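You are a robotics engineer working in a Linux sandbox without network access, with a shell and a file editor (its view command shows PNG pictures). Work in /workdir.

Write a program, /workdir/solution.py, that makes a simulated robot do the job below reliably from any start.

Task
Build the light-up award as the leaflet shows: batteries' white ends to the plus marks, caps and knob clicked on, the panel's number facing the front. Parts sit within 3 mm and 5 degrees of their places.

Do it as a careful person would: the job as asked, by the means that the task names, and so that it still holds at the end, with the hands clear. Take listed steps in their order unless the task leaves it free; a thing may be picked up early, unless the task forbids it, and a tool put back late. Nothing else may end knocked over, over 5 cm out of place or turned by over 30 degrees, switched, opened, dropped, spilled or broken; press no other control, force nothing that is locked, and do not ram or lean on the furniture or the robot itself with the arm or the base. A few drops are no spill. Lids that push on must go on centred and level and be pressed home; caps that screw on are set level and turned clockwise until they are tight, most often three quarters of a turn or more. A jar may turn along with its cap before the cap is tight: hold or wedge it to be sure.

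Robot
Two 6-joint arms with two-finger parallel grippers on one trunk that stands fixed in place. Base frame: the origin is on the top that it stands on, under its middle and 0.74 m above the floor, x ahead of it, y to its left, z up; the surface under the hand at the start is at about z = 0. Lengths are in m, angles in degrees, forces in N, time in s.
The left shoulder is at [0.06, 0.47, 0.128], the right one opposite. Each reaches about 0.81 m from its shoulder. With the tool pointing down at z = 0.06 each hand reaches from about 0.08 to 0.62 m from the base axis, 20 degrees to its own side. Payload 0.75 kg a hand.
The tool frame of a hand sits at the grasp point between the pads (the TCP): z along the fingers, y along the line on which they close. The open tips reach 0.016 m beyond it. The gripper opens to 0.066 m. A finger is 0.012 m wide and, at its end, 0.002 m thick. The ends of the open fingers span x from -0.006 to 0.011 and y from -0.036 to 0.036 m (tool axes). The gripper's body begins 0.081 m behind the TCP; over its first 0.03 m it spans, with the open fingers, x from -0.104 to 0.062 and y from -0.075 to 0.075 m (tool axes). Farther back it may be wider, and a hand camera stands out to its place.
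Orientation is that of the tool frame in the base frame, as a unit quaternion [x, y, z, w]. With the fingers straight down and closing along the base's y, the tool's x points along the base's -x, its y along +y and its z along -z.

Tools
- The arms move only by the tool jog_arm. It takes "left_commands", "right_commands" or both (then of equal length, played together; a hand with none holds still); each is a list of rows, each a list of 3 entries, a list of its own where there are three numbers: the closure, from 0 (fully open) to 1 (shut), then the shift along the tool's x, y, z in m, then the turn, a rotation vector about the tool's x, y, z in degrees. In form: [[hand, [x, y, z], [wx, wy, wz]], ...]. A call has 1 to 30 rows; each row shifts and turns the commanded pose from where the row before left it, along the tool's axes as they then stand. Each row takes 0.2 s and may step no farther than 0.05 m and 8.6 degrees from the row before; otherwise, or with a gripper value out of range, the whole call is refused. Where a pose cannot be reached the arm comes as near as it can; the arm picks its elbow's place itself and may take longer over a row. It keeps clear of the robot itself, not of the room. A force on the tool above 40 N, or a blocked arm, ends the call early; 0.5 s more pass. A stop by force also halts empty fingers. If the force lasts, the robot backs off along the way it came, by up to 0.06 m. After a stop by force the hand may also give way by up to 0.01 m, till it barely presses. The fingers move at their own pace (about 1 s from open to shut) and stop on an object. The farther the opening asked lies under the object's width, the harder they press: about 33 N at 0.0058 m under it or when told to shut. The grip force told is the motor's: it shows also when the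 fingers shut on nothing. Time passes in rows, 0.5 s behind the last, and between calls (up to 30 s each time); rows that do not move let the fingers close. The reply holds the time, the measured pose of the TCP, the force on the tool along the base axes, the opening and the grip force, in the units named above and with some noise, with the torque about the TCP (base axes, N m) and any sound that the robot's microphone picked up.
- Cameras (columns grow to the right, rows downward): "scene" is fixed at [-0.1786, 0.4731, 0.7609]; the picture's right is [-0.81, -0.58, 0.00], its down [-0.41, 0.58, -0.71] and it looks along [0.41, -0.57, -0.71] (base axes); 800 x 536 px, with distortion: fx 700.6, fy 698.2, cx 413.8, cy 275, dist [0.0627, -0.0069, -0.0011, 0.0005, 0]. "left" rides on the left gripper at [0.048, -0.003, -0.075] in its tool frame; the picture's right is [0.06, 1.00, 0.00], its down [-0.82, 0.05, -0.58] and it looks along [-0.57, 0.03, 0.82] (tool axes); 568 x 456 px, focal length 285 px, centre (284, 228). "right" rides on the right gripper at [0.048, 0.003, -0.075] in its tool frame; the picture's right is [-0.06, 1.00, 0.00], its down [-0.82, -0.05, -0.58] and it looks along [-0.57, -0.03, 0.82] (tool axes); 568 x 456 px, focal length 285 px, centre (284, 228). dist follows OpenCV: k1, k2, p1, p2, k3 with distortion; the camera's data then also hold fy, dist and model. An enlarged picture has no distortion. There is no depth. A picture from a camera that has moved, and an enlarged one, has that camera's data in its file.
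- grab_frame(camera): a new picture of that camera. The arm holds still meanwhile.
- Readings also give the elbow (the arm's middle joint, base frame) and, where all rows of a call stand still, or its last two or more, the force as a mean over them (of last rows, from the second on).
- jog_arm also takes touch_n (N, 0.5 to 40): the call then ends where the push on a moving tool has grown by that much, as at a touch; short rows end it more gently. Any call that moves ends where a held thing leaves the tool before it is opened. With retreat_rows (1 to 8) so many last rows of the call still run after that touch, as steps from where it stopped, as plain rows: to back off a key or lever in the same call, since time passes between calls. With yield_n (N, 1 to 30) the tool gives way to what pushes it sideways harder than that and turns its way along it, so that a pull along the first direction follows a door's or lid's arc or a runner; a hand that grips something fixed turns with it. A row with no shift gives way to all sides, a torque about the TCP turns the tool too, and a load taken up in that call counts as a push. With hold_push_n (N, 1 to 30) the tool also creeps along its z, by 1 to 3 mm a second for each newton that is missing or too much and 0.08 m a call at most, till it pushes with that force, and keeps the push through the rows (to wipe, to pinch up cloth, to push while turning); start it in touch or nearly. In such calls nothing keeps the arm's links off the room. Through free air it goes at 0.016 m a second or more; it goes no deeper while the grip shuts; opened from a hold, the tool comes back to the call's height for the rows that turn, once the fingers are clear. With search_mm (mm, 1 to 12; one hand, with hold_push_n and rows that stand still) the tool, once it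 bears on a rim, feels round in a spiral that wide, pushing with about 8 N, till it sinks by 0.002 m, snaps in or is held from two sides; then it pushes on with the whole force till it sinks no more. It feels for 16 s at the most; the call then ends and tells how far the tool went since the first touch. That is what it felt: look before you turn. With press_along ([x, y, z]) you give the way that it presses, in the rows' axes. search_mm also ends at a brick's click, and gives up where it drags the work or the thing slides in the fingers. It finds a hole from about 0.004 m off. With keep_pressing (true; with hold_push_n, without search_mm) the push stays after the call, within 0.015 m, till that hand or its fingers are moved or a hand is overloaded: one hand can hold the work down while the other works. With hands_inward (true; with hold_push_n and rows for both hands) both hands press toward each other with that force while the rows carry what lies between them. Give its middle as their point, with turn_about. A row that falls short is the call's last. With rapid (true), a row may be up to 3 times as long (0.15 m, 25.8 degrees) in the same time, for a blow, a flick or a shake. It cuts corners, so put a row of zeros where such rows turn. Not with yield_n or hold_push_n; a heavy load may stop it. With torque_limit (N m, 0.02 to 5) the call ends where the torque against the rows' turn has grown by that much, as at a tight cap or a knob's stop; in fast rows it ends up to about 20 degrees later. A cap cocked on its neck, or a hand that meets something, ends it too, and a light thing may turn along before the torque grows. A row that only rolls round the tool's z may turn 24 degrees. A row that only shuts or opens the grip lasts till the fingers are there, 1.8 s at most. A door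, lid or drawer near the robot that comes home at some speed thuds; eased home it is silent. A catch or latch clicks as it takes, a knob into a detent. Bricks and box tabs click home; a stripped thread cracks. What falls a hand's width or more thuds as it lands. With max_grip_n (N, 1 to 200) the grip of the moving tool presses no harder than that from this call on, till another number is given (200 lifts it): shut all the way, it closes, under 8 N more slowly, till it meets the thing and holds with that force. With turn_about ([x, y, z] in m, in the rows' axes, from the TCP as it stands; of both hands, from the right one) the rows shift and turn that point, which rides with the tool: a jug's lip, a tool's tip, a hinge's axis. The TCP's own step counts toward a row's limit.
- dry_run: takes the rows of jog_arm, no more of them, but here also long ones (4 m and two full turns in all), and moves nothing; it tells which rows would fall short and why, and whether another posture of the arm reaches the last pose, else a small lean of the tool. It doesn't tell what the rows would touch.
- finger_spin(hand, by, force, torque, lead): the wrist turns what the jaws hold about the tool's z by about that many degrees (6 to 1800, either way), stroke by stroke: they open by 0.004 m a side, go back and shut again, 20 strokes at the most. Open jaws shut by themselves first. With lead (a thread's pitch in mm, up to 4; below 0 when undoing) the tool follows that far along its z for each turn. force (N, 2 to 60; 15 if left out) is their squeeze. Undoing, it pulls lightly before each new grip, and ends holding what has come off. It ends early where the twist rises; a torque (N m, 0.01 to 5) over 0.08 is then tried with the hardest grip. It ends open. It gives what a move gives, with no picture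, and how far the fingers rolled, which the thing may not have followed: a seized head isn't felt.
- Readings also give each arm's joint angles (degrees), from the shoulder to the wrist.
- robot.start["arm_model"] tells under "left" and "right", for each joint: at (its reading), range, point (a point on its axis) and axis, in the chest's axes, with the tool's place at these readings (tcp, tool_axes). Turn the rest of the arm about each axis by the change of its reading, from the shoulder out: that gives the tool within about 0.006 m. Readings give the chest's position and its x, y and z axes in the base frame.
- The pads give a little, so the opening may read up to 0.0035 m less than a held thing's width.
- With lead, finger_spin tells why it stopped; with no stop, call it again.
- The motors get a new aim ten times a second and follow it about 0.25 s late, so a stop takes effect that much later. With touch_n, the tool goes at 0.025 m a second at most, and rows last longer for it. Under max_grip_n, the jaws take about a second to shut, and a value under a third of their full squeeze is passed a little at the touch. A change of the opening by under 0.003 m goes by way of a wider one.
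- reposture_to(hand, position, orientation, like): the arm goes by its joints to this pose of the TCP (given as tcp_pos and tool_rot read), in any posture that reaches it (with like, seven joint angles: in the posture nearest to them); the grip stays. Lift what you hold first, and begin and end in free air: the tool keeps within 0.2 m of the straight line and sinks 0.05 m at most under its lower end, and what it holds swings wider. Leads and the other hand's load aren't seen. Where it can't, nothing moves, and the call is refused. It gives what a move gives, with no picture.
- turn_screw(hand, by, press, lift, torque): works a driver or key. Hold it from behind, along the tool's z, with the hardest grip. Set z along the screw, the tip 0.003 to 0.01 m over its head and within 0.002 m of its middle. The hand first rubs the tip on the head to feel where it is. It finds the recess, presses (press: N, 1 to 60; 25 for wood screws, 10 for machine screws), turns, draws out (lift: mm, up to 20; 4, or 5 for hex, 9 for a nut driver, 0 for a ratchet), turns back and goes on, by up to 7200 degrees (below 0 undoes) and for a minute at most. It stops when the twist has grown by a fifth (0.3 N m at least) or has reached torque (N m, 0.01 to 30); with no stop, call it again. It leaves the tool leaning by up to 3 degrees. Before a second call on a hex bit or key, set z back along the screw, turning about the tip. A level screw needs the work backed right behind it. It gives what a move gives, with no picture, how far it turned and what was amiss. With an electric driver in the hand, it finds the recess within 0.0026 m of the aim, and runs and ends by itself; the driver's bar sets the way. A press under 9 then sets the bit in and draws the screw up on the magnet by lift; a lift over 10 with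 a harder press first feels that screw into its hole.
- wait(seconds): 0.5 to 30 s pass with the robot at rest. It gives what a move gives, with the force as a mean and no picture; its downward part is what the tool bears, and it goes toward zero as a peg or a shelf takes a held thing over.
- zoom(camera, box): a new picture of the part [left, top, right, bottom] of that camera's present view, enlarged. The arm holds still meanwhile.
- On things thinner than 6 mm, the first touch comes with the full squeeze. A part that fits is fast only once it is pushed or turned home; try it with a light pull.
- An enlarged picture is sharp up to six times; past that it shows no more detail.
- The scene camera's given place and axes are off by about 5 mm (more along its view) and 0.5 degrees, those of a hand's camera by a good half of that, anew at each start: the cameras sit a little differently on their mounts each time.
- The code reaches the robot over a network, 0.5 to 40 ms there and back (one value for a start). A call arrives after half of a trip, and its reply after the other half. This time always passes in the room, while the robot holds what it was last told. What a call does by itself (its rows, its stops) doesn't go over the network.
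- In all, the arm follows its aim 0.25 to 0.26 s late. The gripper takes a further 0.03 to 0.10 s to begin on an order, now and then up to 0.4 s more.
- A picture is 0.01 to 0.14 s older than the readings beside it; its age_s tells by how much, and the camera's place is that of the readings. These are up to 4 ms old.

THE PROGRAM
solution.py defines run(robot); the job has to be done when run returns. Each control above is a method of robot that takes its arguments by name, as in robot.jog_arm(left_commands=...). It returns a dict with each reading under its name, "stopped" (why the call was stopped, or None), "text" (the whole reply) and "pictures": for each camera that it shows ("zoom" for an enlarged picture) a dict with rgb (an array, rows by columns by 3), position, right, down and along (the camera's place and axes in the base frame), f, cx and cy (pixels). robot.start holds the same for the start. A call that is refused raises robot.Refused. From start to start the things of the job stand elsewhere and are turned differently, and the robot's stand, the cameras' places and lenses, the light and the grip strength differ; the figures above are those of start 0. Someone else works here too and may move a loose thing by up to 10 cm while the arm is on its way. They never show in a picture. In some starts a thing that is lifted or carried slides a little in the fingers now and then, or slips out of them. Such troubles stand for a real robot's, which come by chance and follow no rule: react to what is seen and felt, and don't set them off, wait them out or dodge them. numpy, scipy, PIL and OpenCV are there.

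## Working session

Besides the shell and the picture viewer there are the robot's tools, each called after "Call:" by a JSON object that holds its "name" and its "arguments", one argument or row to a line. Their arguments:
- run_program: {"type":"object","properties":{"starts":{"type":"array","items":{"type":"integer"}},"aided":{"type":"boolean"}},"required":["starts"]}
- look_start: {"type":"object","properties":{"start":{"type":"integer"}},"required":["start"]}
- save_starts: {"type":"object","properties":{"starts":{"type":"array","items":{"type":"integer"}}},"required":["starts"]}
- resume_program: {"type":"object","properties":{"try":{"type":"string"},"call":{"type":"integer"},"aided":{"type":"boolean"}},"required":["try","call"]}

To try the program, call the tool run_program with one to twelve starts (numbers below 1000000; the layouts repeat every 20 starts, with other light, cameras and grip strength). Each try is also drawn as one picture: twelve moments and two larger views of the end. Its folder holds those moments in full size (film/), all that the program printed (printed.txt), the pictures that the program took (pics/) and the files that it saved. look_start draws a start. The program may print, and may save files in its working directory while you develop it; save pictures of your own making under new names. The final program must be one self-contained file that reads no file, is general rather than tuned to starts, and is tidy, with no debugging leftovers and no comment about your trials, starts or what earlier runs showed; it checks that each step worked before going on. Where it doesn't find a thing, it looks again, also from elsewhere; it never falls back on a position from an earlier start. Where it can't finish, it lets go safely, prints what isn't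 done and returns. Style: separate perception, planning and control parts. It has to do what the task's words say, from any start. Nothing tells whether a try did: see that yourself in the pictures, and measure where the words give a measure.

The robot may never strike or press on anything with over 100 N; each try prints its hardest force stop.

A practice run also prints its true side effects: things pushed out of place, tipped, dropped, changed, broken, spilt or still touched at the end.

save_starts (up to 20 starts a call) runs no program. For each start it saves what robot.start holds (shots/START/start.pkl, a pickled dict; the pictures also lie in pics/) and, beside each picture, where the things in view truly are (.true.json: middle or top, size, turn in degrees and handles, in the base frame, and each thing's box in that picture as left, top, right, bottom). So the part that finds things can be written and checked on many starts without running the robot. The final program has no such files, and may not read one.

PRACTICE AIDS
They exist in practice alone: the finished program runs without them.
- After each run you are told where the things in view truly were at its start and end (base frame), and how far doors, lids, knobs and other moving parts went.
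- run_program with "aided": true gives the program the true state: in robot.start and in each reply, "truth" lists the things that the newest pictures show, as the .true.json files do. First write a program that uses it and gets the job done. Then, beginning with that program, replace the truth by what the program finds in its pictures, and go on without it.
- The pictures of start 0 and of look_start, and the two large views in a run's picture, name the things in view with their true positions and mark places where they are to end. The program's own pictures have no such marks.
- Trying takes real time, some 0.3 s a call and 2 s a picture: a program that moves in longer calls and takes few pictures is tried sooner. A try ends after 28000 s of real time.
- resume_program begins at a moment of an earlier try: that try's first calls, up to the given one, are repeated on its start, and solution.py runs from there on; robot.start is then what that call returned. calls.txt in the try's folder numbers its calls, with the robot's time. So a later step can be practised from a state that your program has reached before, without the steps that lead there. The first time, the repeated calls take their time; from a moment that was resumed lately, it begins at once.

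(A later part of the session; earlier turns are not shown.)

```bash
cd /workdir/dev; cat s55_gauge.py; cat x_drop.py
```

```text
# ======================================================================================================================
# Perception at work: measuring a part in the fingers, and its seat
# ======================================================================================================================

def weigh_up(hand, screens=()):
    """Measures how the held part sits between the fingers, where it may have slid or turned."""
    shape, place = hand.load()[0]
    axes = np.kron(np.eye(2), hand.hold[:3, :3])
    best = None
    for reach, swings in ((4, (0,)), (12, (0, -6, 6, -14, 14, -24, 24))):
        view = hand.look_at(apply(place, shape.corners()), (reach + 2) * MM)
        trust = axes.T @ looseness(np.array([reach / 2, 1, reach / 2]) * MM, np.array([1, reach, 1]) * DEG) @ axes
        fit = measure([view], shape, view.tool @ hand.hold, reach * MM, trust, screens,
                      turns=np.outer(swings, view.tool[:3, 1]))
        if best is None or fit.support > best[0] + 0.05:
            best = fit.support, inverse(view.tool) @ fit.place
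        if best[0] > 0.78:
            break
    if best[0] < 0.5:
        raise Setback(f'the {hand.held.kind.name} does not sit in the fingers as it should')
    hand.hold = best[1]


class Gauge:
    """Measures a held part and its seat with the holding hand's own camera, so that the arm's errors drop out."""

    def __init__(self, crew, hand, kind, seat):
        self.crew, self.bench, self.hand, self.kind = crew, crew.bench, hand, kind
        self.base = self.bench.base.place       # as this hand's readings have it
        self.seat = self.aimed = seat           # in the base's frame: as drawn, and as seen

    def entry(self):
        """The tool's pose when the part first meets its seat."""
        return self.base @ raised(self.aimed, self.kind.lead_in) @ inverse(self.hand.hold)

    def lookout(self):
        """The tool's pose for measuring part and seat; a cap or the knob stands back so as not to hide its pin."""
        if self.kind in (CAP, KNOB):
            drawn_back = raised(self.entry() @ at(-12, 0, -20), 8 * MM)
            if self.hand.arm.reach(drawn_back) is not None:
                return drawn_back
        return raised(self.entry(), SIGHTING_HEIGHT)

    def foot(self):
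        return apply(self.hand.hold, self.kind.foot)

    def built_in(self, *kinds):
        return [(thing.kind.shape, self.base @ thing.seat) for thing in self.bench.parts
                if thing.seat is not None and thing.kind in kinds]

    def sight_from_above(self):
        weigh_up(self.hand)
        if self.kind is not COVER:      # it hides the base, which was therefore sighted with the empty hand
            self.sight_base()
        if self.kind in (CAP, KNOB):
            self.sight_pin()

    def sight_from_near(self):
        weigh_up(self.hand, [(BASE, self.base)])
        if self.kind in (BAR, BATTERY):
            self.sight_base()

    def find_base(self, view, reach, trust, blockers):
        """The base's pose by its own edges or, once that is on, by those of the cover."""
        if self.bench.covered:
            shape, offset = COVER.shape, COVER.seats[0]
            screens = self.built_in(CAP, KNOB) + [(pin, self.base) for pin in PIN_SHAPES]
        else:
            shape, offset, screens = BASE, AS_IT_IS, self.built_in(BAR, BATTERY)
        for scale in (1, 2.5):
            fit = measure([view], shape, self.base @ offset, scale * reach, trust / scale ** 2, screens + blockers)
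            if fit.support > 0.6:
                break
        if fit.support < 0.45 or fit.sought < 30:
            raise Setback('the base is not where it should be')
        return fit.place @ inverse(offset)

    def sight_base(self):
        view = self.hand.look()
        self.base = self.find_base(view, 6 * MM, looseness(2 * MM, 0.7 * DEG), self.hand.load())
        return view

    def sight_pin(self):
        """Aims at the pin itself: the cover, by which the base was found, has some play around the pins."""
        pin = min(PIN_SHAPES, key=lambda pin: np.linalg.norm(pin.corners().mean(axis=0) - self.seat[:3, 3]))
        corners = apply(self.base, pin.corners())
        view = self.hand.look_at(corners, 8 * MM)
        fit = measure([view], pin, self.base, 2.5 * MM, looseness(np.array([1, 1, 0.15]) * MM, 0.01 * DEG),
                      self.hand.load())
        if fit.support > 0.6 and view.hidden(corners, self.hand.load()).mean() < 0.3:
            self.aimed = inverse(self.base) @ fit.place @ self.seat

    def find_part(self, view, kind, seat):
        """Where a part is that should be in a seat, both in the base's frame; None unless it is near there."""
        screens = [(BASE, self.base)] if kind in (BAR, BATTERY) else []
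        down, up = (measure([view], kind.shape, self.base @ raised(seat, height), 6 * MM, looseness(3 * MM, 3 * DEG),
                            screens) for height in (0, kind.lead_in))
        fit = up if up.support > down.support + 0.05 else down
        return upright(kind, inverse(self.base) @ fit.place) if fit.support > 0.55 else None

    def sight_part(self):
        """Where the part is once it has been let go."""
        return self.find_part(self.hand.look() if self.kind is COVER else self.sight_base(), self.kind, self.aimed)


class Onlooker(Gauge):
    """The hand that holds the panel sees it only edge-on, so the other hand's camera measures it against the cover.
    The panel's edges are faint, and it takes two vantages to tell its distance."""

    AZIMUTHS = np.array([[60, 52, 67, 45, 74], [108, 101, 115, 122, 130]]) * DEG       # from the front
    DIPS = np.array([28, 21, 36, 45]) * DEG
    DISTANCES = (0.22, 0.26, 0.19, 0.31)

    def __init__(self, *job):
        super().__init__(*job)
        self.watcher, self.seen = self.hand.partner, False
        self.vantages = list(heading(self.base[:3, 0]) - np.sign(self.watcher.arm.shoulder[1]) * self.AZIMUTHS)

    def lookout(self):
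        """Until the panel has been seen, it is kept higher if the arm can do that: it may have slid in the fingers."""
        usual = super().lookout()
        higher = [] if self.seen else [raised(usual, extra * MM) for extra in (25, 20, 15, 10)]
        return next((tool for tool in higher if self.hand.arm.reach(tool, 1 * DEG) is not None), usual)

    def carrier(self):
        """The frame in which the panel is at rest."""
        return self.hand.tool if self.hand.held else self.base

    def outline(self, panel):
        return np.vstack([apply(self.base @ COVER.seats[0], COVER.shape.corners()),
                          apply(panel, PANEL.shape.corners())])

    def take_vantage(self, azimuths):
        lowered = [(shape, raised(place, -self.kind.lead_in - SIGHTING_HEIGHT)) for shape, place in self.hand.body()]
        points = self.outline(self.base @ raised(self.seat, self.kind.lead_in))
        return self.crew.view_from(self.watcher, points, self.bench.screens(), azimuths, self.DIPS, self.DISTANCES,
                                   shunned=lowered + [(PANEL.shape, self.base @ self.seat)])

    def picture(self, guess):
        """A view of the cover and of the panel near a guessed pose; guess and view are in the carrier's frame."""
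        view = self.watcher.look_at(self.outline(self.carrier() @ guess), 0.02)
        seen_base = self.find_base(view, 12 * MM, looseness(8 * MM, 1.5 * DEG), self.hand.body())
        view.camera = self.base @ inverse(seen_base) @ view.camera
        view.riders += [(shape, inverse(view.camera) @ place)
                        for shape, place in self.hand.body() + self.built_in(COVER)]
        view.camera = inverse(self.carrier()) @ view.camera
        return view

    def watch(self, guess, reach, slides=(0,)):
        """The panel's pose in the carrier's frame, or None unless it is near a guess, or so many mm below it."""
        self.watcher.open_to(FULL_OPENING)
        views = [self.picture(guess) for azimuths in self.vantages if self.take_vantage(azimuths)]
        self.vantages.reverse()
        if not views:
            raise Setback('the other hand finds no place from which to watch the panel')
        swings = np.outer((0, -3, 3, -7, 7, -12, 12), guess[:3, 0])
        fit = max((measure(views, PANEL.shape, guess @ at(z=-slide), reach, looseness(reach / 2, 2 * DEG), turns=swings)
                   for slide in slides), key=lambda fit: fit.support)
        return fit.place if fit.support > 0.45 else None

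    def sight_held(self, reach, slides=(0,)):
        hold = self.watch(self.hand.hold, reach, slides)
        if hold is None:
            raise Setback('the panel does not sit in the fingers as it should')
        self.hand.hold, self.seen = hold, True

    def sight_from_above(self):
        self.sight_held(14 * MM, (0, 13, 26, 39))

    def sight_from_near(self):
        self.sight_held(4 * MM)

    def sight_part(self):
        return self.watch(self.seat, 14 * MM)

# lets the first carried part of some kinds fall on the way to its seat
_D=dict(armed=None,done=set(),rng=None)
def _arm_drop(b,hand,thing,gauge):
    if _D['rng'] is None: _D['rng']=np.random.default_rng(int(abs(b.bench.base.place[0,3])*1e7)%100000)
    if thing.kind.name in DROP_KINDS and thing.kind.name not in _D['done']: _D['armed']=hand;_D['done'].add(thing.kind.name)
_wrap(Builder,'insert',before=_arm_drop)
def _jog(s,**k):
    h=_D['armed'];key=h and h.side+'_commands';plain=_R.__getattr__(s,'jog_arm')
    if not h or key not in k or len(k[key])<4: return plain(**k)
    _D['armed']=None;rows=k[key];far=np.cumsum([np.linalg.norm(r[1]) for r in rows]);share=_D['rng'].uniform(*DROP_KINDS[h.held.kind.name])
    n=min(int(np.searchsorted(far,share*far[-1])),len(rows)-1);part=(share*far[-1]-(far[n-1] if n else 0))/max(np.linalg.norm(rows[n][1]),1e-6)
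    rows=rows[:n]+[[1.0,[v*part for v in rows[n][1]],[v*part for v in rows[n][2]]]]
    plain(**{key:rows[-29:]});still=[[0,0,0],[0,0,0]]
    plain(**{key:[[max(0,1-(h.width+0.012)/0.066),*still]]*2})
    rep=dict(plain(**{key:[[1.0,*still]]*3}));rep['stopped']='injected drop at %.2f'%share;L('DROP',h.held.kind.name,share,rep[h.side+'_tcp_pos'])
    return rep
_R.jog_arm=_jog
class _Done(Exception): pass
def _stop_after(b,kind,seat):
    if kind.name==STOP_AT: raise _Done()
_wrap(Builder,'advance',before=_stop_after)
_run2=_run
def _run(robot):
    try: _run2(robot)
    except _Done: print('reached',STOP_AT)
```

View /tmp/m.png

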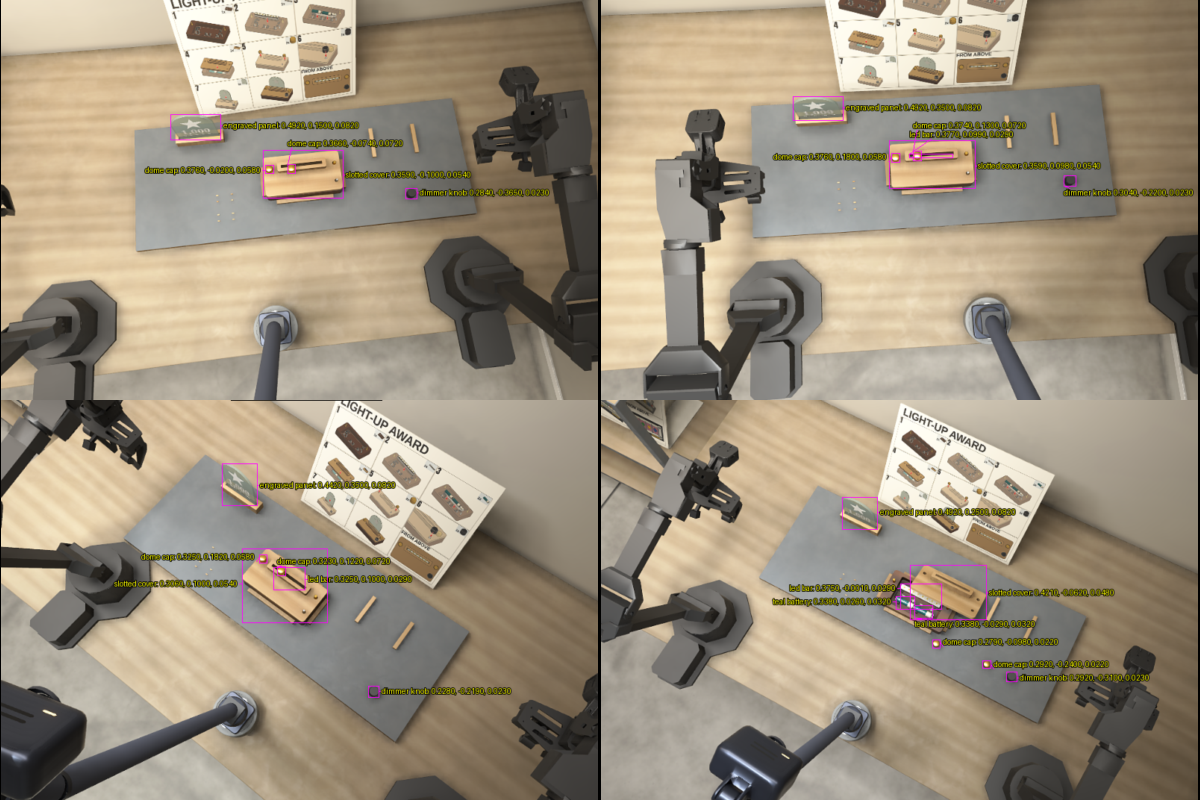

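```bash
cd /workdir/dev; cat s32_grasp.py; sed -n 1,400p s50_crew.py
```

```text
# ======================================================================================================================
# Planning: which hand takes a part, and how
# ======================================================================================================================

HOVER = 0.04                    # the height above a grasp from which the hand looks at a part
SIGHTING_HEIGHT = 0.025         # the height above a seat's rim from which a held part is measured against it
DETOUR_COST = 2.0

# Start and goal are poses of the part; a handling that is not final ends at a stop on the board.
Handling = collections.namedtuple('Handling', 'arm grip start goal cost final', defaults=[False])


def sits_in(kind, seat, place):
    """Whether a part at a place is down in a seat, within what the seat's play and the camera's error explain."""
    if place is None:
        return False
    miss = min((difference(seat @ twin, place, kind.middle) for twin in kind.twins), key=lambda miss: abs(miss[5]))
    height = (apply(place, kind.skin)[:, 2] - apply(seat, kind.skin)[:, 2]).max()
    return np.linalg.norm(miss[:2]) < 4.5 * MM and abs(miss[5]) < 10 * DEG and height < 4 * MM


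def rolled(tool):
    """Whether one finger stands above the other."""
    return abs(tool[2, 1]) > 0.7


def strain(mover, tool):
    """How awkward it is to come down to a tool pose, and to get away from it; infinite where it cannot be done."""
    way = [raised(tool, height) for height in (0, 4 * MM, HOVER / 2, HOVER + 0.01)]
    way += [tool @ pose([0, 0, -HOVER - 0.01])] * int(rolled(tool))
    postures = [mover.arm.reach(stage, 2 * DEG) for stage in way]
    if any(joints is None for joints in postures) or mover.clearance(postures[0], 1 * MM) < 1 * MM:
        return math.inf
    gap = HORIZON
    for joints in postures[1:]:
        gap = mover.clearance(joints, gap)
    return (3.5 * MM / max(gap, 1e-6)) ** 4 + (6 * DEG / min(mover.arm.leeway(joints) for joints in postures)) ** 2


def easiest(mover, places, tool):
    """The least strain with which the tool can take a pose on a part at one of some places, and that place."""
    return min(((strain(mover, place @ tool), place) for place in places), key=lambda option: option[0],
               default=(math.inf, None))


def plan_handling(arms, obstacles, grips, starts, goals, bound=20.0):
    """The easiest way to bring a part from one of some poses to one of some others in one go, or None.
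    The arms come each with a surcharge for using it."""
    best = None
    for grip, arm in itertools.product(grips, arms):
        cost = grip.cost + arms[arm]
        if cost >= bound:
            continue
        taking, start = easiest(Mover(arm, obstacles, grip.taking), starts, grip.closing)
        if cost + taking < bound:
            leaving, goal = easiest(Mover(arm, obstacles, grip.leaving), goals, grip.holding)
            if cost + taking + leaving < bound:
                bound = cost + taking + leaving
                best = Handling(arm, grip, start, goal, bound)
    return best


def free_spots(bench, thing, count):
    """Frames on the board, at various yaws, where a thing could lie with room around it; near to the base first."""
    around = Obstacles(bench.solids(but=[thing]), above=BOARD_TOP + 1 * MM)
    grid = sorted(itertools.product((-105, -55, 0, 55, 105), range(-300, 301, 50)), key=lambda spot: math.hypot(*spot))
    centres = [bench.base.place @ at(*spot) for spot in grid]
    roomy = [centre for centre in centres if around.gap(raised(centre, 3 * MM)[None, :3, 3]) > 0.03]
    spots = [centre @ yaw for centre in roomy for yaw in ANY_YAW[::3]]
    skins = [apply(spot @ thing.kind.rests[0], thing.kind.skin) for spot in spots]
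    return [spot for spot, skin in zip(spots, skins)
            if around.gap(skin) > 0.015 and bench.ground(skin[:, :2]).all()][:count]


def plan_toppling(arms, bench, thing):
    """A handling that takes a fallen part and sets it down elsewhere, rolled past its tipping point."""
    kind, solids = thing.kind, bench.solids(but=[thing])
    spots = [spot for spot in free_spots(bench, thing, 160) if np.linalg.norm((spot - thing.place)[:2, 3]) > 0.04]
    fall = max(kind.falls, key=lambda fall: fall.rest[2, :3] @ thing.place[2, :3])
    starts = [thing.place @ twin for twin in kind.twins]
    poses = [raised(tipped, 4 * MM - apply(tipped, kind.skin)[:, 2].min()) for tipped in fall.tipped]
    handlings = (plan_handling(arms, obstacles, fall.grips, starts, [spot @ tipped for spot in spots], bound=30.0)
                 for obstacles in (Obstacles(solids, [(TRUNK, AS_IT_IS)]), Obstacles(solids)) for tipped in poses)
    return next(filter(None, handlings), None)


def plan_way(arms, bench, thing, seat):
    """The first handling on a part's easiest way to a seat, or None. A cover that lies askew on the base hides its
    seat, and has to be put aside first."""
    kind, obstacles = thing.kind, Obstacles(bench.solids(but=[thing]))
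    if kind.falls and fallen(thing.place):
        return plan_toppling(arms, bench, thing)

    def between(start, goal, bound):
        return plan_handling(arms, obstacles, kind.grips, [start @ twin for twin in kind.twins],
                             [goal @ twin for twin in kind.twins], bound)

    in_the_way = bench.hidden_by(thing) and not sits_in(kind, seat, thing.place)
    direct = None if in_the_way else between(thing.place, seat, 20.0)
    best, bound = (direct._replace(final=True), direct.cost) if direct else (None, 20.0)
    for spot in free_spots(bench, thing, 80) if kind is not PANEL else ():
        stop = spot @ kind.rests[0]
        onward = between(stop, seat, min(bound - DETOUR_COST - 1, 3 + max(arms.values())))
        first = onward and between(thing.place, stop, bound - DETOUR_COST - onward.cost)
        if first:
            best = first._replace(cost=first.cost + onward.cost + DETOUR_COST)
            bound = best.cost - 0.2
    return best


# ======================================================================================================================
# Control: both arms at the table
# ======================================================================================================================

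class Crew:
    """The two hands: one works while the other waits to the side, or watches."""

    def __init__(self, robot, bench):
        self.bench = bench
        left, right = self.hands = [Hand(robot, side) for side in ('left', 'right')]
        left.partner, right.partner = right, left
        self.arms = [hand.arm for hand in self.hands]

    def nearest_first(self, point):
        return sorted(self.hands, key=lambda hand: np.linalg.norm(hand.arm.shoulder - point))

    def mover(self, hand, shunned=()):
        other = hand.partner
        obstacles = Obstacles(self.bench.solids(but=[hand.held, other.held]), [*other.body(), *other.load(), *shunned])
        return Mover(hand.arm, obstacles, hand.width, apply(hand.hold, hand.held.kind.skin) if hand.held else None)

    def try_going(self, hand, tool):
        goal = hand.arm.reach(tool, -2 * DEG)
        legs = goal is not None and self.mover(hand).route(hand.joints, goal)
        if legs:
            hand.follow(*legs)
        return bool(legs)

    def go(self, hand, tool):
        if not self.try_going(hand, tool):
            self.park(hand.partner)
            self.park(hand)
            if not self.try_going(hand, tool):
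                raise Setback(f'the {hand.side} arm finds no free way')

    def park(self, hand):
        place = pose([0.27, hand.arm.shoulder[1], 0.28], DOWN)
        if np.linalg.norm(difference(hand.tool, place)[:3]) > 0.04:
            self.try_going(hand, place)

    def tour(self, hand, tools, count=99):
        """Pictures from up to so many of some poses."""
        self.park(hand.partner)
        if not self.try_going(hand, raised(hand.tool, 0.03 if hand.tool[2, 3] < 0.1 else 0)):
            self.park(hand)
        hand.open_to(FULL_OPENING)
        return list(itertools.islice((hand.look() for tool in tools if self.try_going(hand, tool)), count))

    def view_from(self, hand, points, screens, *angles, shunned=()):
        """Takes a hand to a vantage from which nothing screens some points; False if there is none."""
        poses = vantage_poses(self.mover(hand, shunned), (points.min(axis=0) + points.max(axis=0)) / 2, *angles)
        clear = (tool for tool in poses if hand.share_seen(tool, points, screens) > 0.9)
        return any(self.try_going(hand, tool) for tool in itertools.islice(clear, 8))


# ======================================================================================================================
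# Perception at work: looking around for the things
# ======================================================================================================================

class Scout:
    """Calibrates the arms and finds the things."""

    LED_GLOW = 0.015
    BAR_RESTS = (AS_IT_IS, BAR_ON_ITS_SIDE, HALF_TURN @ BAR_ON_ITS_SIDE, BAR_UPSIDE_DOWN)       # the likeliest first

    def __init__(self, crew):
        self.crew, self.bench = crew, crew.bench
        self.chance = np.random.default_rng(0)
        self.best_read = np.array([0.5, 0.0])       # the panel's number as facing the front (likelier), and the back

    def survey(self):
        for hand in self.crew.hands:
            self.crew.park(hand)
        tours = [self.crew.tour(hand, survey_poses(hand.arm)) for hand in self.crew.hands]
        for hand, views in zip(self.crew.hands, tours):
            self.bench.casts[hand.side] = colour_cast(views)
        calibration = self.calibrate_roughly(tours)
        views = tours[0] + tours[1]
        self.place_fixtures(views)
        for hand in self.crew.hands[::-1]:
            for count in (2, 5, 3, 3):
                if calibration.count(hand.arm) < 6 or count in (2, 5):
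                    for view in self.look_over(hand, self.bench.base.place[:3, 3], count):
                        calibration.sight(view, calibration.base)
                        views.append(view)
                    calibration.solve()
        self.bench.base.place = calibration.base
        self.place_fixtures(views)
        self.place_parts(self.bench.parts, Chart(self.bench, views))

    def look_over(self, hand, target, count):
        return self.crew.tour(hand, varied_poses(hand.arm, target, self.chance), count)

    def calibrate_roughly(self, tours):
        for _ in range(3):
            fits = [Chart(self.bench, views).find(BASE_KIND) for views in tours]
            if any(fits):
                break
            for hand, views in zip(self.crew.hands, tours):
                views += self.look_over(hand, self.chance.uniform([0.2, -0.15, 0], [0.4, 0.15, 0]), 4)
        else:
            raise Setback('the base is not to be seen')
        best = max(filter(None, fits), key=lambda fit: fit.support * fit.sought)
        calibration = Calibration(self.crew.arms, best.place)
        for fit, views in zip(fits, tours):
            calibration.fingers[views[0].arm] = sight_fingers(views)
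            for view in views:
                calibration.sight(view, (fit or best).place)
        calibration.solve()
        self.bench.base.place = calibration.base
        return calibration

    def place_fixtures(self, views):
        for view in views:
            view.repose()
        self.bench.leaflet.place = None
        for thing in (self.bench.leaflet, *self.bench.of_kind(PANEL)):
            self.place(thing, Chart(self.bench, views))

    def place(self, thing, chart):
        if thing.kind is PANEL:         # it is clear, and is found by its stand
            stand = self.bench.base.place @ at(*STAND_SPOT)
            fit = chart.confirm(STAND, stand)
            thing.place = self.read_number(stand, chart.views)
        else:
            taken = [other for other in self.bench.of_kind(thing.kind) if other is not thing and other.sure]
            fit = chart.find(ROD if thing.kind is BAR else thing.kind, taken)
            if fit:
                thing.place = self.bench.grounded(thing.kind, fit.place)
        thing.sure = fit is not None

    def place_parts(self, parts, chart):
        for thing in parts:
            self.place(thing, chart)
        for thing in parts:
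            if thing.kind is BAR and thing.sure:
                self.find_leds(thing, chart.best_views(ROD, thing.place, 5))

    def search(self, thing):
        """Looks for a part around where it was last seen, then all over the table."""
        if thing.place is not None:
            last = thing.place[:3, 3]
            views = self.look_over(self.crew.nearest_first(last)[0], last, 4)
            self.place_parts([thing], Chart(self.bench, views, (last[:2] - 0.2, last[:2] + 0.2), least_merit=0.18))
        if not thing.sure:
            self.review()
        if not thing.sure:
            raise Setback(f'the {thing.kind.name} is not to be seen')

    def review(self):
        """Looks all over the table again, from a little elsewhere, and finds all loose parts anew."""
        views = []
        for hand in self.crew.hands:
            aside = self.chance.uniform([-0.03, -0.04, 0], [0.03, 0.04, 0.03])
            views += self.crew.tour(hand, [shifted(tool, aside) for tool in survey_poses(hand.arm)])
        loose = [thing for thing in self.bench.parts if thing.seat is None]
        for thing in loose:
            thing.sure = False
        self.place_parts(loose, Chart(self.bench, views))

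    def read_number(self, stand, views):
        """The panel's pose in its stand, that way round in which its number has been read best."""
        ways = stand, stand @ HALF_TURN
        for view in views:
            self.best_read = np.maximum(self.best_read, [legibility(view, way) for way in ways])
        return ways[self.best_read.argmax()]

    def find_leds(self, bar, views):
        """Finds out which way up the bar lies: by the face that shows its LEDs, or else by those that show none."""
        glows, bar.sure = np.full(len(self.BAR_RESTS), math.nan), False
        for view in itertools.chain(views, self.looks_around(bar)):
            fit = measure([view], ROD.shape, bar.place, 12 * MM, looseness([0.01, 0.01, 0.0005], 1 * DEG))
            if fit.support > 0.45:
                glows = np.fmax(glows, [led_glow(view, fit.place @ rest) for rest in self.BAR_RESTS])
            if (glows > self.LED_GLOW).any():
                break
        likeliest = np.where(np.isnan(glows), 0.7 * self.LED_GLOW, glows).argmax()
        bar.place, bar.sure = bar.place @ self.BAR_RESTS[likeliest], True

    def looks_around(self, bar):
        """Close pictures of the bar's top and of both its sides, as far as a hand can get them."""
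        points, across = apply(bar.place, BAR.skin), heading(bar.place[:3, 0])
        for side, dips in ((0, (45, 55, 35)), (180, (45, 55, 35)), (90, (80, 70))):
            azimuths = across + (side + np.array([0, -20, 20, -35, 35])) * DEG
            for hand in self.crew.nearest_first(bar.place[:3, 3]):
                self.crew.park(hand.partner)
                if self.crew.view_from(hand, points, self.bench.placed(but=[bar]), azimuths, np.array(dips) * DEG,
                                       (0.2, 0.27)):
                    yield hand.look_at(points, 0.025)
                    break
```

```bash
cd /workdir/dev; cat s11_parts.py; cat dbg.py
```

```text
def draw_bar():
    shape = Shape(2)
    shape.prism(rectangle(-6.85, 6.85, -59.8, 59.8), 0.4, 13.8, weight=0.8, foot=0.5)
    shape.prism(rectangle(-5.4, 5.4, -58, 58), 14, 15.6, weight=0.25, foot=0)
    for y in np.arange(-3.5, 4) * LED_PITCH:
        shape.ring(rectangle(-2, 2, y - 2, y + 2), LED_LEVEL, weight=1.5)
    return shape


def draw_rod():
    """The bar's outline, whichever way up it lies."""
    shape = Shape(2)
    shape.prism(rectangle(-7.3, 7.3, -59.8, 59.8), 0.3, 14.8, foot=0.5)
    return shape


def draw_battery():
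    """Its white end, with the nub, points toward -y."""
    shape, lying = Shape(1.2), rot_x(math.pi / 2)
    shape.lathe([(6.7, -25.25), (7.2, -24.75), (7.25, 8.6), (7.25, 23.25), (6.75, 23.75)], (0, 2, 4), frame=lying)
    shape.lathe([(2.7, 23.75), (2.7, 25.25)], (1,), weights=(0.5, 0.5), frame=lying, sides=12)
    return shape


def draw_cover():
    shape = Shape(2.5)
    shape.prism(rounded(-50.95, 50.95, -94.9, 94.9, 8), 0.4, 7.95)
    shape.prism(rounded(6.1, 29.9, -59.9, 59.9, 4), 7.95, 21.9, foot=0.5)
    shape.ring(rectangle(14.44, 21.56, -50.85, 50.85), 21.9, pocket=True, weight=1.5)
    for centre, radius in ((POSTS[0], 4.8), (POSTS[1], 4.8), (SHAFT, 4.2)):
        shape.ring(circle(*centre, radius, 16), 7.95, pocket=True, weight=2)
    return shape


def draw_cap():
    shape = Shape(1)
    shape.lathe([(9.52, 0), (9.52, 10), (8.06, 12.85)], sharp=(0, 2))
    shape.ring(circle(0, 0, 4.25), 0, facing=-1, pocket=True, weight=2)
    return shape


def draw_knob():
    shape = Shape(1)
    shape.lathe([(11.35, 0), (11.35, 14.5), (10.08, 16.2)], sharp=(0, 2), weights=(0.5, 0.5, 1.5))
    shape.ring(circle(0, 0, 3.3), 0, facing=-1, pocket=True, weight=2)
    return shape


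def draw_panel():
    shape, face = Shape(3, see_through=True), UPRIGHT_FACE
    shape.prism(np.vstack([[(-50, 0), (50, 0)], circle(0, 84, 50, 48)[:25]]), -2.95, 2.95, frame=face)
    star = np.where(np.arange(10)[:, None] % 2, circle(0, 0, 10.8, 10), circle(0, 0, 27, 10))
    shape.ring(star @ rot_z(-math.pi / 2)[:2, :2] + [0, 95.7], 3.1, frame=face)
    shape.ring(rectangle(-36.2, 36.2, 35.5, 38.3), 3.1, frame=face)
    return shape


def engraved(x, z):
    """Whether points of the panel's face, as seen from the front, belong to the digits of its number, 1,000."""
    def oval(centre, half_width, half_height):
        return np.hypot((x - centre) / half_width, (z - 56.4) / half_height) < 1

    one = (np.abs(x + 27.3) < 2) & (np.abs(z - 56.4) < 10.5)
    return np.any([one] + [oval(centre, 6.8, 10.7) & ~oval(centre, 2.5, 9.3) for centre in (-4.2, 11.6, 27.4)], axis=0)


def draw_stand():
    shape = Shape(2.5)
    shape.prism(STAND_OUTLINE, 0, STAND_DEPTH)
    shape.ring(rectangle(-4, 4, -52.2, 52.2), STAND_DEPTH, pocket=True)
    return shape


def draw_leaflet():
    """Its frame stands under the middle of its lower edge; it leans back on a strut."""
    shape, face = Shape(8), rot_y(LEAFLET_LEAN) @ UPRIGHT_FACE
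    shape.prism(rectangle(-210, 210, 0, 297), -1, 0, frame=face)
    top = face @ [0, 297, 0]
    shape.solids = [Solid(np.array([(x, y, z) for y in (-210, 210) for x, z in ((0.5, 0), top[::2], (195, 0))]) * MM)]
    return shape


def draw_table():
    shape = Shape()
    shape.block(-1000, 1500, -1500, 1500, -100, 0)
    return shape


def draw_trunk():
    """The robot's mast and the feet of its arms."""
    shape = Shape()
    shape.solid(circle(0, 0, 60, 8), 0, 80)
    shape.solid(circle(0, 0, 42, 8), 0, 1000)
    for y in (-470, 470):
        shape.solid(circle(60, y, 108, 8), 0, 22)
        shape.solid(circle(60, y, 70, 8), 0, 170)
    return shape


def draw_board():
    """The board with its stand, rails and pegs, in the base's frame."""
    shape = Shape()
    shape.block(*BOARD, -15, 0)
    shape.solid(STAND_OUTLINE + STAND_SPOT, 0, STAND_DEPTH)
    for y in (-190, -300):
        shape.block(34, 116, y - 5, y + 5, 0, 8)
    for x, y in itertools.product((-23, -39, -73, -89), (183, 217)):
        shape.block(x - 2, x + 2, y - 3.5, y + 3.5, 0, 4)
    return shape


def draw_finger(side):
    """A finger in the tool's frame, with the jaws shut."""
    shape = Shape(1)
    tip = np.array([(-1.8, 0, 16.5), (8.5, 0, 16.5), (8.5, 1.9, 16.5), (-1.8, 1.9, 16.5)]) * [1, side, 1]
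    root = np.array([(-17, 3.4, -58), (28, 3.4, -58), (28, 22.5, -58), (-17, 22.5, -58)]) * [1, side, 1]
    inward, toward_camera = -Y_AXIS * side, unit([1, 0, 0.26])
    shape.edge(tip[0], tip[1], (inward, Z_AXIS), weight=2)
    shape.edge(tip[1], tip[2], (toward_camera, Z_AXIS), weight=4)
    shape.edge(tip[0], tip[0] + 0.4 * (root[0] - tip[0]), (inward, -X_AXIS))
    shape.edge(tip[2], tip[2] + 0.3 * (root[2] - tip[2]), (toward_camera, -inward))
    shape.solids.append(Solid(np.vstack([tip, root]) * MM))
    knuckle = np.array([(-18, -81), (22, -81), (29, -54), (29, -48), (25, -42), (-13, -42)])
    shape.solids.append(Solid(np.array([(x, y * side, z) for x, z in knuckle for y in (4, 28)]) * MM))
    shape.block(-22, 22, 4 * side, 42 * side, -81, -66)
    return shape


def draw_hand():
    """The gripper's body and its two camera housings, in the tool's frame."""
    shape = Shape()
    shape.block(-30, 32, -75, 75, -112, -81)
    shape.block(30, 64, -14, 14, -115, -78)
    shape.block(-115, -55, -24, 24, -145, -88)
    shape.block(-60, 35, -32, 32, -150, -100)
    shape.block(-35, 35, -35, 35, -235, -150)
    return shape


def draw_link():
    """An upper arm or a forearm, along z."""
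    shape = Shape()
    shape.block(-42, 42, -45, 45, -30, 320)
    return shape


TABLE, TRUNK, BOARD_SHAPE, HAND, LINK = draw_table(), draw_trunk(), draw_board(), draw_hand(), draw_link()
FINGERS = {side: draw_finger(side) for side in (-1, 1)}
FINGERTIPS = np.array([3.4, 0, 16.5]) * MM       # midway between the fingers' ends
FULL_OPENING = 0.066
DOWN = rot_y(math.pi)


def fingers_at(tool, opening):
    return [(finger, tool @ pose([0, side * opening / 2, 0])) for side, finger in FINGERS.items()]


# ---- development wrapper (not part of the final program)
import pickle,os,time,json,base64
np.set_printoptions(precision=2,suppress=True,linewidth=200)
_log=open('log.txt','w',buffering=1);_S=dict(calls=0,pic=0,job=None)
def L(*a): print('[%d]'%_S['calls'],*a,file=_log)
class _R:
    def __init__(s,r): s.r=r;s.start=r.start;s.Refused=r.Refused
    def __getattr__(s,n):
        def f(**k):
            _S['calls']+=1;rep=getattr(s.r,n)(**k)
            new=set(rep)-_S.setdefault('keys',set(rep));_S['keys']|=new
            for x in new:
                if 'times' not in x and 'allow' not in x: L('NEWKEY',x,str(rep[x])[:200])
            if rep['stopped']: L('STOPPED',rep['stopped'])
            for x in rep:
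                if 'sound' in x or 'heard' in x: L('SOUND',rep[x])
            _S['truth']=rep.get('truth')
            return rep
        return f
def _wrap(o,name,after=None,before=None):
    g=o is None;f=globals()[name] if g else getattr(o,name)
    def w(*a,**k):
        if before: before(*a,**k)
        r=f(*a,**k)
        if after: after(r,*a,**k)
        return r
    globals().__setitem__(name,w) if g else setattr(o,name,w)
def _name(shape): return 'rod' if shape is ROD.shape else next((k.name.split()[-1] for k in ORDER+(BASE_KIND,STAND,LEAFLET) if k.shape is shape),'pin%d'%PIN_SHAPES.index(shape) if shape in PIN_SHAPES else '?')
def _fit(fit,views,*a,**k):
    for view in views: _fit1(fit,view,*a,**k)
def _fit1(fit,view,shape,guess,reach,trust,blockers=(),*a,**k):
    _S['pic']+=1;d=difference(guess,fit.place)
    L('  fit#%d %s sup %.2f n %d d'%(_S['pic'],_name(shape),fit.support,fit.sought),np.r_[d[:3]/MM,d[3:]/DEG].round(1),'sd',(np.sqrt(np.diag(np.linalg.inv(fit.information)))[:3]/MM))
    im=view.rgb[...,::-1].copy()
    for u in EdgeSamples(view,shape,fit.place,blockers).pixels: cv2.circle(im,tuple((u*16).round().astype(int).tolist()),12,(0,255,0),-1,cv2.LINE_AA,4)
    os.makedirs('fits',exist_ok=True);cv2.imwrite('fits/%03d.jpg'%_S['pic'],im)
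    pickle.dump(dict(png=cv2.imencode('.png',view.rgb)[1],camera=view.camera,focal=view.focal,centre=view.centre,tool=getattr(view,'tool',None),opening=getattr(view,'opening',None),source=view.source,shape=_name(shape),guess=guess,place=fit.place,trust=trust,reach=reach,
        blockers=[(_name(s) if _name(s)!='?' else 'hand' if s is HAND else 'link' if s is LINK else 'f1' if s is FINGERS[1] else 'f-1',p) for s,p in blockers]),open('fits/%03d.pkl'%_S['pic'],'wb'))
_wrap(None,'measure',_fit)
_wrap(None,'match_lying',lambda f,v,k,g,reach,doubts,bl:reach==13*MM and (_fit1(f,v,k.shape,g[0],reach,upright_trust(g[0],*doubts),bl),L('  UP %.2f'%f.place[2,2])))
_ci=Chart.__init__
def _chart(c,bench,views,*a,**k):
    _ci(c,bench,views,*a,**k)
    if _S['calls']!=_S.get('charted') or len(views)>16:
        pickle.dump(dict(views=[(cv2.imencode('.png',v.rgb)[1],v.camera,v.focal,v.centre,v.source,v.tool,v.opening) for v in views],casts=bench.casts,args=(a,k),things=[(t.place,t.seat,t.sure) for t in [bench.base,bench.leaflet]+bench.parts]),open('chart_%d.pkl'%_S['calls'],'wb')) if _S.get('installing') else 0
    _S['charted']=_S['calls']
Chart.__init__=_chart
_wrap(Scout,'review',before=lambda s:L('REVIEW'))
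def _sent(r,h,*a,**k):
    x=''
    if h.held: x=' part %s'%(apply(inverse(_S['gauge'].base if _S.get('gauge') and _S['gauge'].hand is h else _S['job'].bench.base.place),(h.tool@h.hold)[:3,3])/MM).round(1)
    L('   ',h.side[0],_S.get('what',''),(h.tool[:3,3]/MM).round(1),'b %.1f w %.1f'%(h.bearing,h.width/MM)+x);_S.setdefault('hist',[]).append((_S['calls'],h.side,_S.get('what'),h.command.copy(),h.reading.copy(),h.force,h.bearing))
_wrap(Hand,'send',_sent)
for _n in('follow','correct','sink','ease_off','bear_down','open_to','shut','still_holds'): _wrap(Hand,_n,before=lambda *a,_n=_n,**k:_S.update(what=_n))
_U=np.r_[[MM]*3,[DEG]*3]
_wrap(Hand,'aim',lambda r,h,g,p,t,height=0,**k:L('  aimed',h.miss(g,p,height)[0]/_U))
_wrap(Hand,'feel_in',lambda r,h,g,p,*a:L('FEEL',r,_S['calls']-_S['c0'],h.miss(g,p)[0]/_U),lambda *a:_S.update(c0=_S['calls']))
_wrap(Builder,'approach',lambda r,b,h,g,a:L('APPROACH',r,'left %.1f'%((h.height_over(g.entry(),g.foot())+g.kind.lead_in)/MM)))
_wrap(Builder,'press',before=lambda *a:L('PRESS'))
_wrap(Builder,'set_down',before=lambda *a:L('SETDOWN'))
_wrap(Onlooker,'watch',lambda r,g,*a:L('  SEEN',r is not None and step_between(g.base@g.seat,g.carrier()@r)/_U))
_wrap(None,'led_glow',lambda r,*a:r==r and L('  glow %.3f'%r))
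_wrap(Gauge,'__init__',lambda r,g,*a:_S.update(gauge=g))
def _rel(r,g,*a,**k):
    p=inverse(g.base)@g.hand.tool@g.hand.hold;L('  REL',(p[:3,3]/MM).round(2),(turn_vector(p[:3,:3]@rot_z(-round(heading(p[:3,0])/math.pi)*math.pi))/DEG).round(1))
_wrap(Gauge,'sight_base',lambda r,g:g.hand.held and _rel(r,g))
_wrap(None,'weigh_up',lambda r,h,*a:L('  hold',(h.hold[:3,3]/MM),'up',h.hold[:2,2]/DEG))
for _c in(Gauge,Onlooker): _wrap(_c,'sight_part',lambda r,g:L('CHECK',g.kind.name,None if r is None else difference(g.aimed,r,g.kind.middle)/_U))
_wrap(Builder,'choose',lambda r,*a:(lambda t,p:L('PICK',t.kind.name,p.arm.side,'final' if p.final else 'STOP','tilt %.0f cost %.1f'%(angle_between((p.start@p.grip.closing)[:3,2],-Z_AXIS)/DEG,p.cost),t.place[:3,3]/MM))(*r))
_wrap(Gauge,'find_part',lambda r,g,v,k,s:k is not g.kind and L('INSIDE',k.name,None if r is None else difference(s,r,k.middle)/_U))
_wrap(Scout,'search',lambda r,s,t:L('FOUND',t.kind.name,t.place[:3,3]/MM,'up %.2f'%t.place[2,2]),lambda s,t:L('SEARCH',t.kind.name))
_wrap(Calibration,'solve',lambda r,c:L('cal',len(c.sightings),'rms %.2f'%np.sqrt((c.errors(c.unknowns)[27:]**2).mean()),c.base[:3,3]/MM))
_wrap(Scout,'survey',lambda r,s:[L('at',t.kind.name,None if t.place is None else (t.place[:3,3]/MM).round()) for t in [s.bench.leaflet]+s.bench.parts])
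_wrap(Setback,'__init__',lambda r,s,*a:L('SETBACK',*a))
def _snap(b,kind,seat):
    L('INSTALL',kind.name,seat[:3,3]/MM,'cpu %.0f'%time.process_time());B=b.bench;_S['gauge']=None;_S['installing']=1
    pickle.dump(dict(calls=_S['calls'],casts=B.casts,things=[(t.place,t.seat,t.sure) for t in [B.base,B.leaflet]+B.parts],start=_S['start'],
        hands=[(h.arm.offsets,h.arm.mount,{k:getattr(h,k) for k in('reading','command','way','lost','closure','given_mount','discords','width','force')}) for h in b.crew.hands]),open('snap_%d.pkl'%_S['calls'],'wb'))
_wrap(Builder,'advance',before=_snap)
_init=Builder.__init__
def _restore(b,robot):
    path=robot.start['time']>1
    if path: d=pickle.loads(base64.b64decode(_SNAP));robot.start=d['start']
    _S['start']={k:v for k,v in robot.start.items() if k!='truth'}
    _init(b,robot);_S['job']=b
    if path:
        B=b.bench;B.casts=d['casts'];_S['calls']=d['calls']
        for t,(p,s,*u) in zip([B.base,B.leaflet]+B.parts,d['things'][:2]+d['things'][-8:]): t.place,t.seat,t.sure=p,s,(u+[p is not None])[0]
        b.scout.survey=lambda:True
        for h,(o,m,x) in zip(b.crew.hands,d['hands']): h.arm.offsets,h.arm.mount=o,m;h.__dict__.update(x)
Builder.__init__=_restore
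_run=run
def run(robot):
    try: _run(_R(robot))
    except Exception:
        import traceback;L(traceback.format_exc());print(traceback.format_exc()[-400:])
    pickle.dump(_S.get('hist'),open('hist.pkl','wb'))
    L('END calls',_S['calls'])
    L('END cpu %.0f'%time.process_time())
```

```bash
cd /workdir/dev; sed -n '/^def draw_base/,$p' s10_kit.py; grep -n "^[A-Z_, ]* = " s10_kit.py; sed -n '/^def match_shape/,/^def /p' s20_fit.py; cd ../runs; grep -h STOPPED 0[2-5]*/log.txt | sed 's/\[[0-9]*\] //; s/[0-9.]\+/N/g' | sort | uniq -c | sort -rn | head
```

```text
def draw_base():
    shape, top = Shape(2.5), RIM - 0.5
    outline, cavity = rounded(-50.9, 50.9, -94.9, 94.9, 8), rounded(-41.1, 41.1, -68.1, 68.1, 4)
    shape.ring(outline, top)
    shape.ring(outline, 0, facing=-1, weight=0.5)
    shape.uprights(outline, 0, top)
    shape.ring(cavity, top, pocket=True)
    shape.ring(cavity, FLOOR, pocket=True, weight=0.5)
    shape.solid(rectangle(-45, 45, -90, 90), 0, FLOOR)
    for pin in PINS:
        draw_pin(shape, *pin, foot=top)
    cross = np.vstack([np.array([(1.4, 1.4), (1.4, 5), (-1.4, 5)]) @ rot_z(-quarter * math.pi / 2)[:2, :2]
                       for quarter in range(4)])
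    bracket = np.array([(11.8, 48.1), (11.8, 66.8), (-11.8, 66.8), (-11.8, 48.1), (-7.9, 48.1), (-7.9, 60.9),
                        (7.9, 60.9), (7.9, 48.1)])
    for side in (-1, 1):
        shape.solid(rectangle(41.1 * side, 50.9 * side, -88, 88), 0, top)
        end = rounded(-50.9, 50.9, *sorted((68.1 * side, 94.9 * side)), 8)
        shape.solid(end[[0, 5, 6, 11, 12, 17, 18, 23]], 0, top)
        shape.solid(rectangle(-50.9, 50.9, 68.1 * side, 80 * side), 0, top)
        bay = 27.5 * side
        shape.ring(rectangle(-1.4, 1.4, bay + 10, bay + 20), FLOOR, weight=2)
        shape.ring(cross + [0, bay - 15], FLOOR, weight=2)
        shape.ring(bracket * side + [18, 0], 12.5)
        shape.ring(bracket * side + [18, 0], FLOOR, facing=-1, weight=0.5)
        shape.solid(rectangle(6.2, 29.8, 60.9 * side, 66.8 * side), FLOOR, 12.5)
        for x in (6.2, 25.9):
            shape.solid(rectangle(x, x + 3.9, 48.1 * side, 66.8 * side), FLOOR, 12.5)
        for y in (bay - 17, bay + 17):
            shape.prism(rectangle(-25.1, -10.9, y - 2.9, y + 2.9), FLOOR, 9.6, weight=0.5, foot=0)
            for x in (-28.55, -10.25):
                shape.prism(rectangle(x, x + 2.8, y - 2.9, y + 2.9), FLOOR, 17.2, foot=0.5)
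        shape.prism(rectangle(*sorted((52.4 * side, 61.9 * side)), -71.1, 71.1), 0, 9, weight=0.15)
        shape.prism(rectangle(-38, 38, *sorted((96.4 * side, 105.9 * side))), 0, 9, weight=0.15)
    for y in (-55, 0, 55):
        shape.prism(rectangle(-22.9, -13.1, y - 1, y + 1), FLOOR, 20.4, foot=0)
    return shape


BASE = draw_base()
PIN_SHAPES = [draw_pin(Shape(0.6), *pin, foot=36, foot_weight=0) for pin in PINS]       # what sticks out of the cover
8:BOARD_TOP = 0.015
9:RIM, FLOOR = 28, 6
10:POSTS = ((18, 81), (18, -81))
11:SHAFT = (-28, -81)
12:PINS = ((POSTS[0], 3.95, 43.7), (POSTS[1], 3.95, 43.7), (SHAFT, 2.97, 44.7))       # centre, radius, top
13:BOARD = (-140, 180, -420, 420)
14:BRINK = 12      # the middle of a thing that lies on the table is farther from the board than this
15:LED_PITCH, LED_LEVEL = 14, 15.9
16:STAND_SPOT = (135, 250)     # the panel's stand is a fixed part of the board, like the fences that hold the base
17:STAND_OUTLINE, STAND_DEPTH = rectangle(-14, 14, -60, 60), 22
18:LEAFLET_LEAN = 27 * DEG
19:UPRIGHT_FACE = np.array([[0, 0, -1], [-1, 0, 0], [0, 1, 0]], float)     # seen from the front: right, up, hither
69:BASE = draw_base()
70:PIN_SHAPES = [draw_pin(Shape(0.6), *pin, foot=36, foot_weight=0) for pin in PINS]       # what sticks out of the cover
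def match_shape(views, shape, guesses, reach, trust, blockers=()):
    """Finds a shape near one of the guessed poses: by sliding in each view, then by a coarse and a fine fit in all."""
    middle = apply(guesses[0], shape.corners().mean(axis=0))
    sized = [(view, max(0.4 * shape.spacing * MM, view.pixel_size(middle))) for view in views]
    coarse, fine = ([view.coarser(middle, size / parts) for view, size in sized] for parts in (1, 3))
    starts = [found[1:] for view, size in sized for found in search_shape(view, shape, guesses, reach, size, blockers)]
    fits = [(fit_shape(coarse, shape, start, guess, trust, blockers), guess)
            for start, guess in starts + [(guesses[0], guesses[0])]]
    most = max(fit.sought for fit, _ in fits)
    fit, guess = max(fits, key=lambda pair: pair[0].support * min(pair[0].sought, 0.6 * most))
    if coarse == views:
        return fit
    finer = fit_shape(fine, shape, fit.place, guess, trust, blockers, (5, 3, 3))
    return fit._replace(place=finer.place, information=finer.information)
     21 STOPPED stopped in row N (right hand): the held thing left the tool; the commanded pose is now the measured one
     16 STOPPED stopped in row N (left hand): the held thing left the tool; the commanded pose is now the measured one
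      1 STOPPED stopped in row N (right hand): the force on the tool passed its limit at N N (the readings are from after the stop); the commanded pose is now the measured one
```

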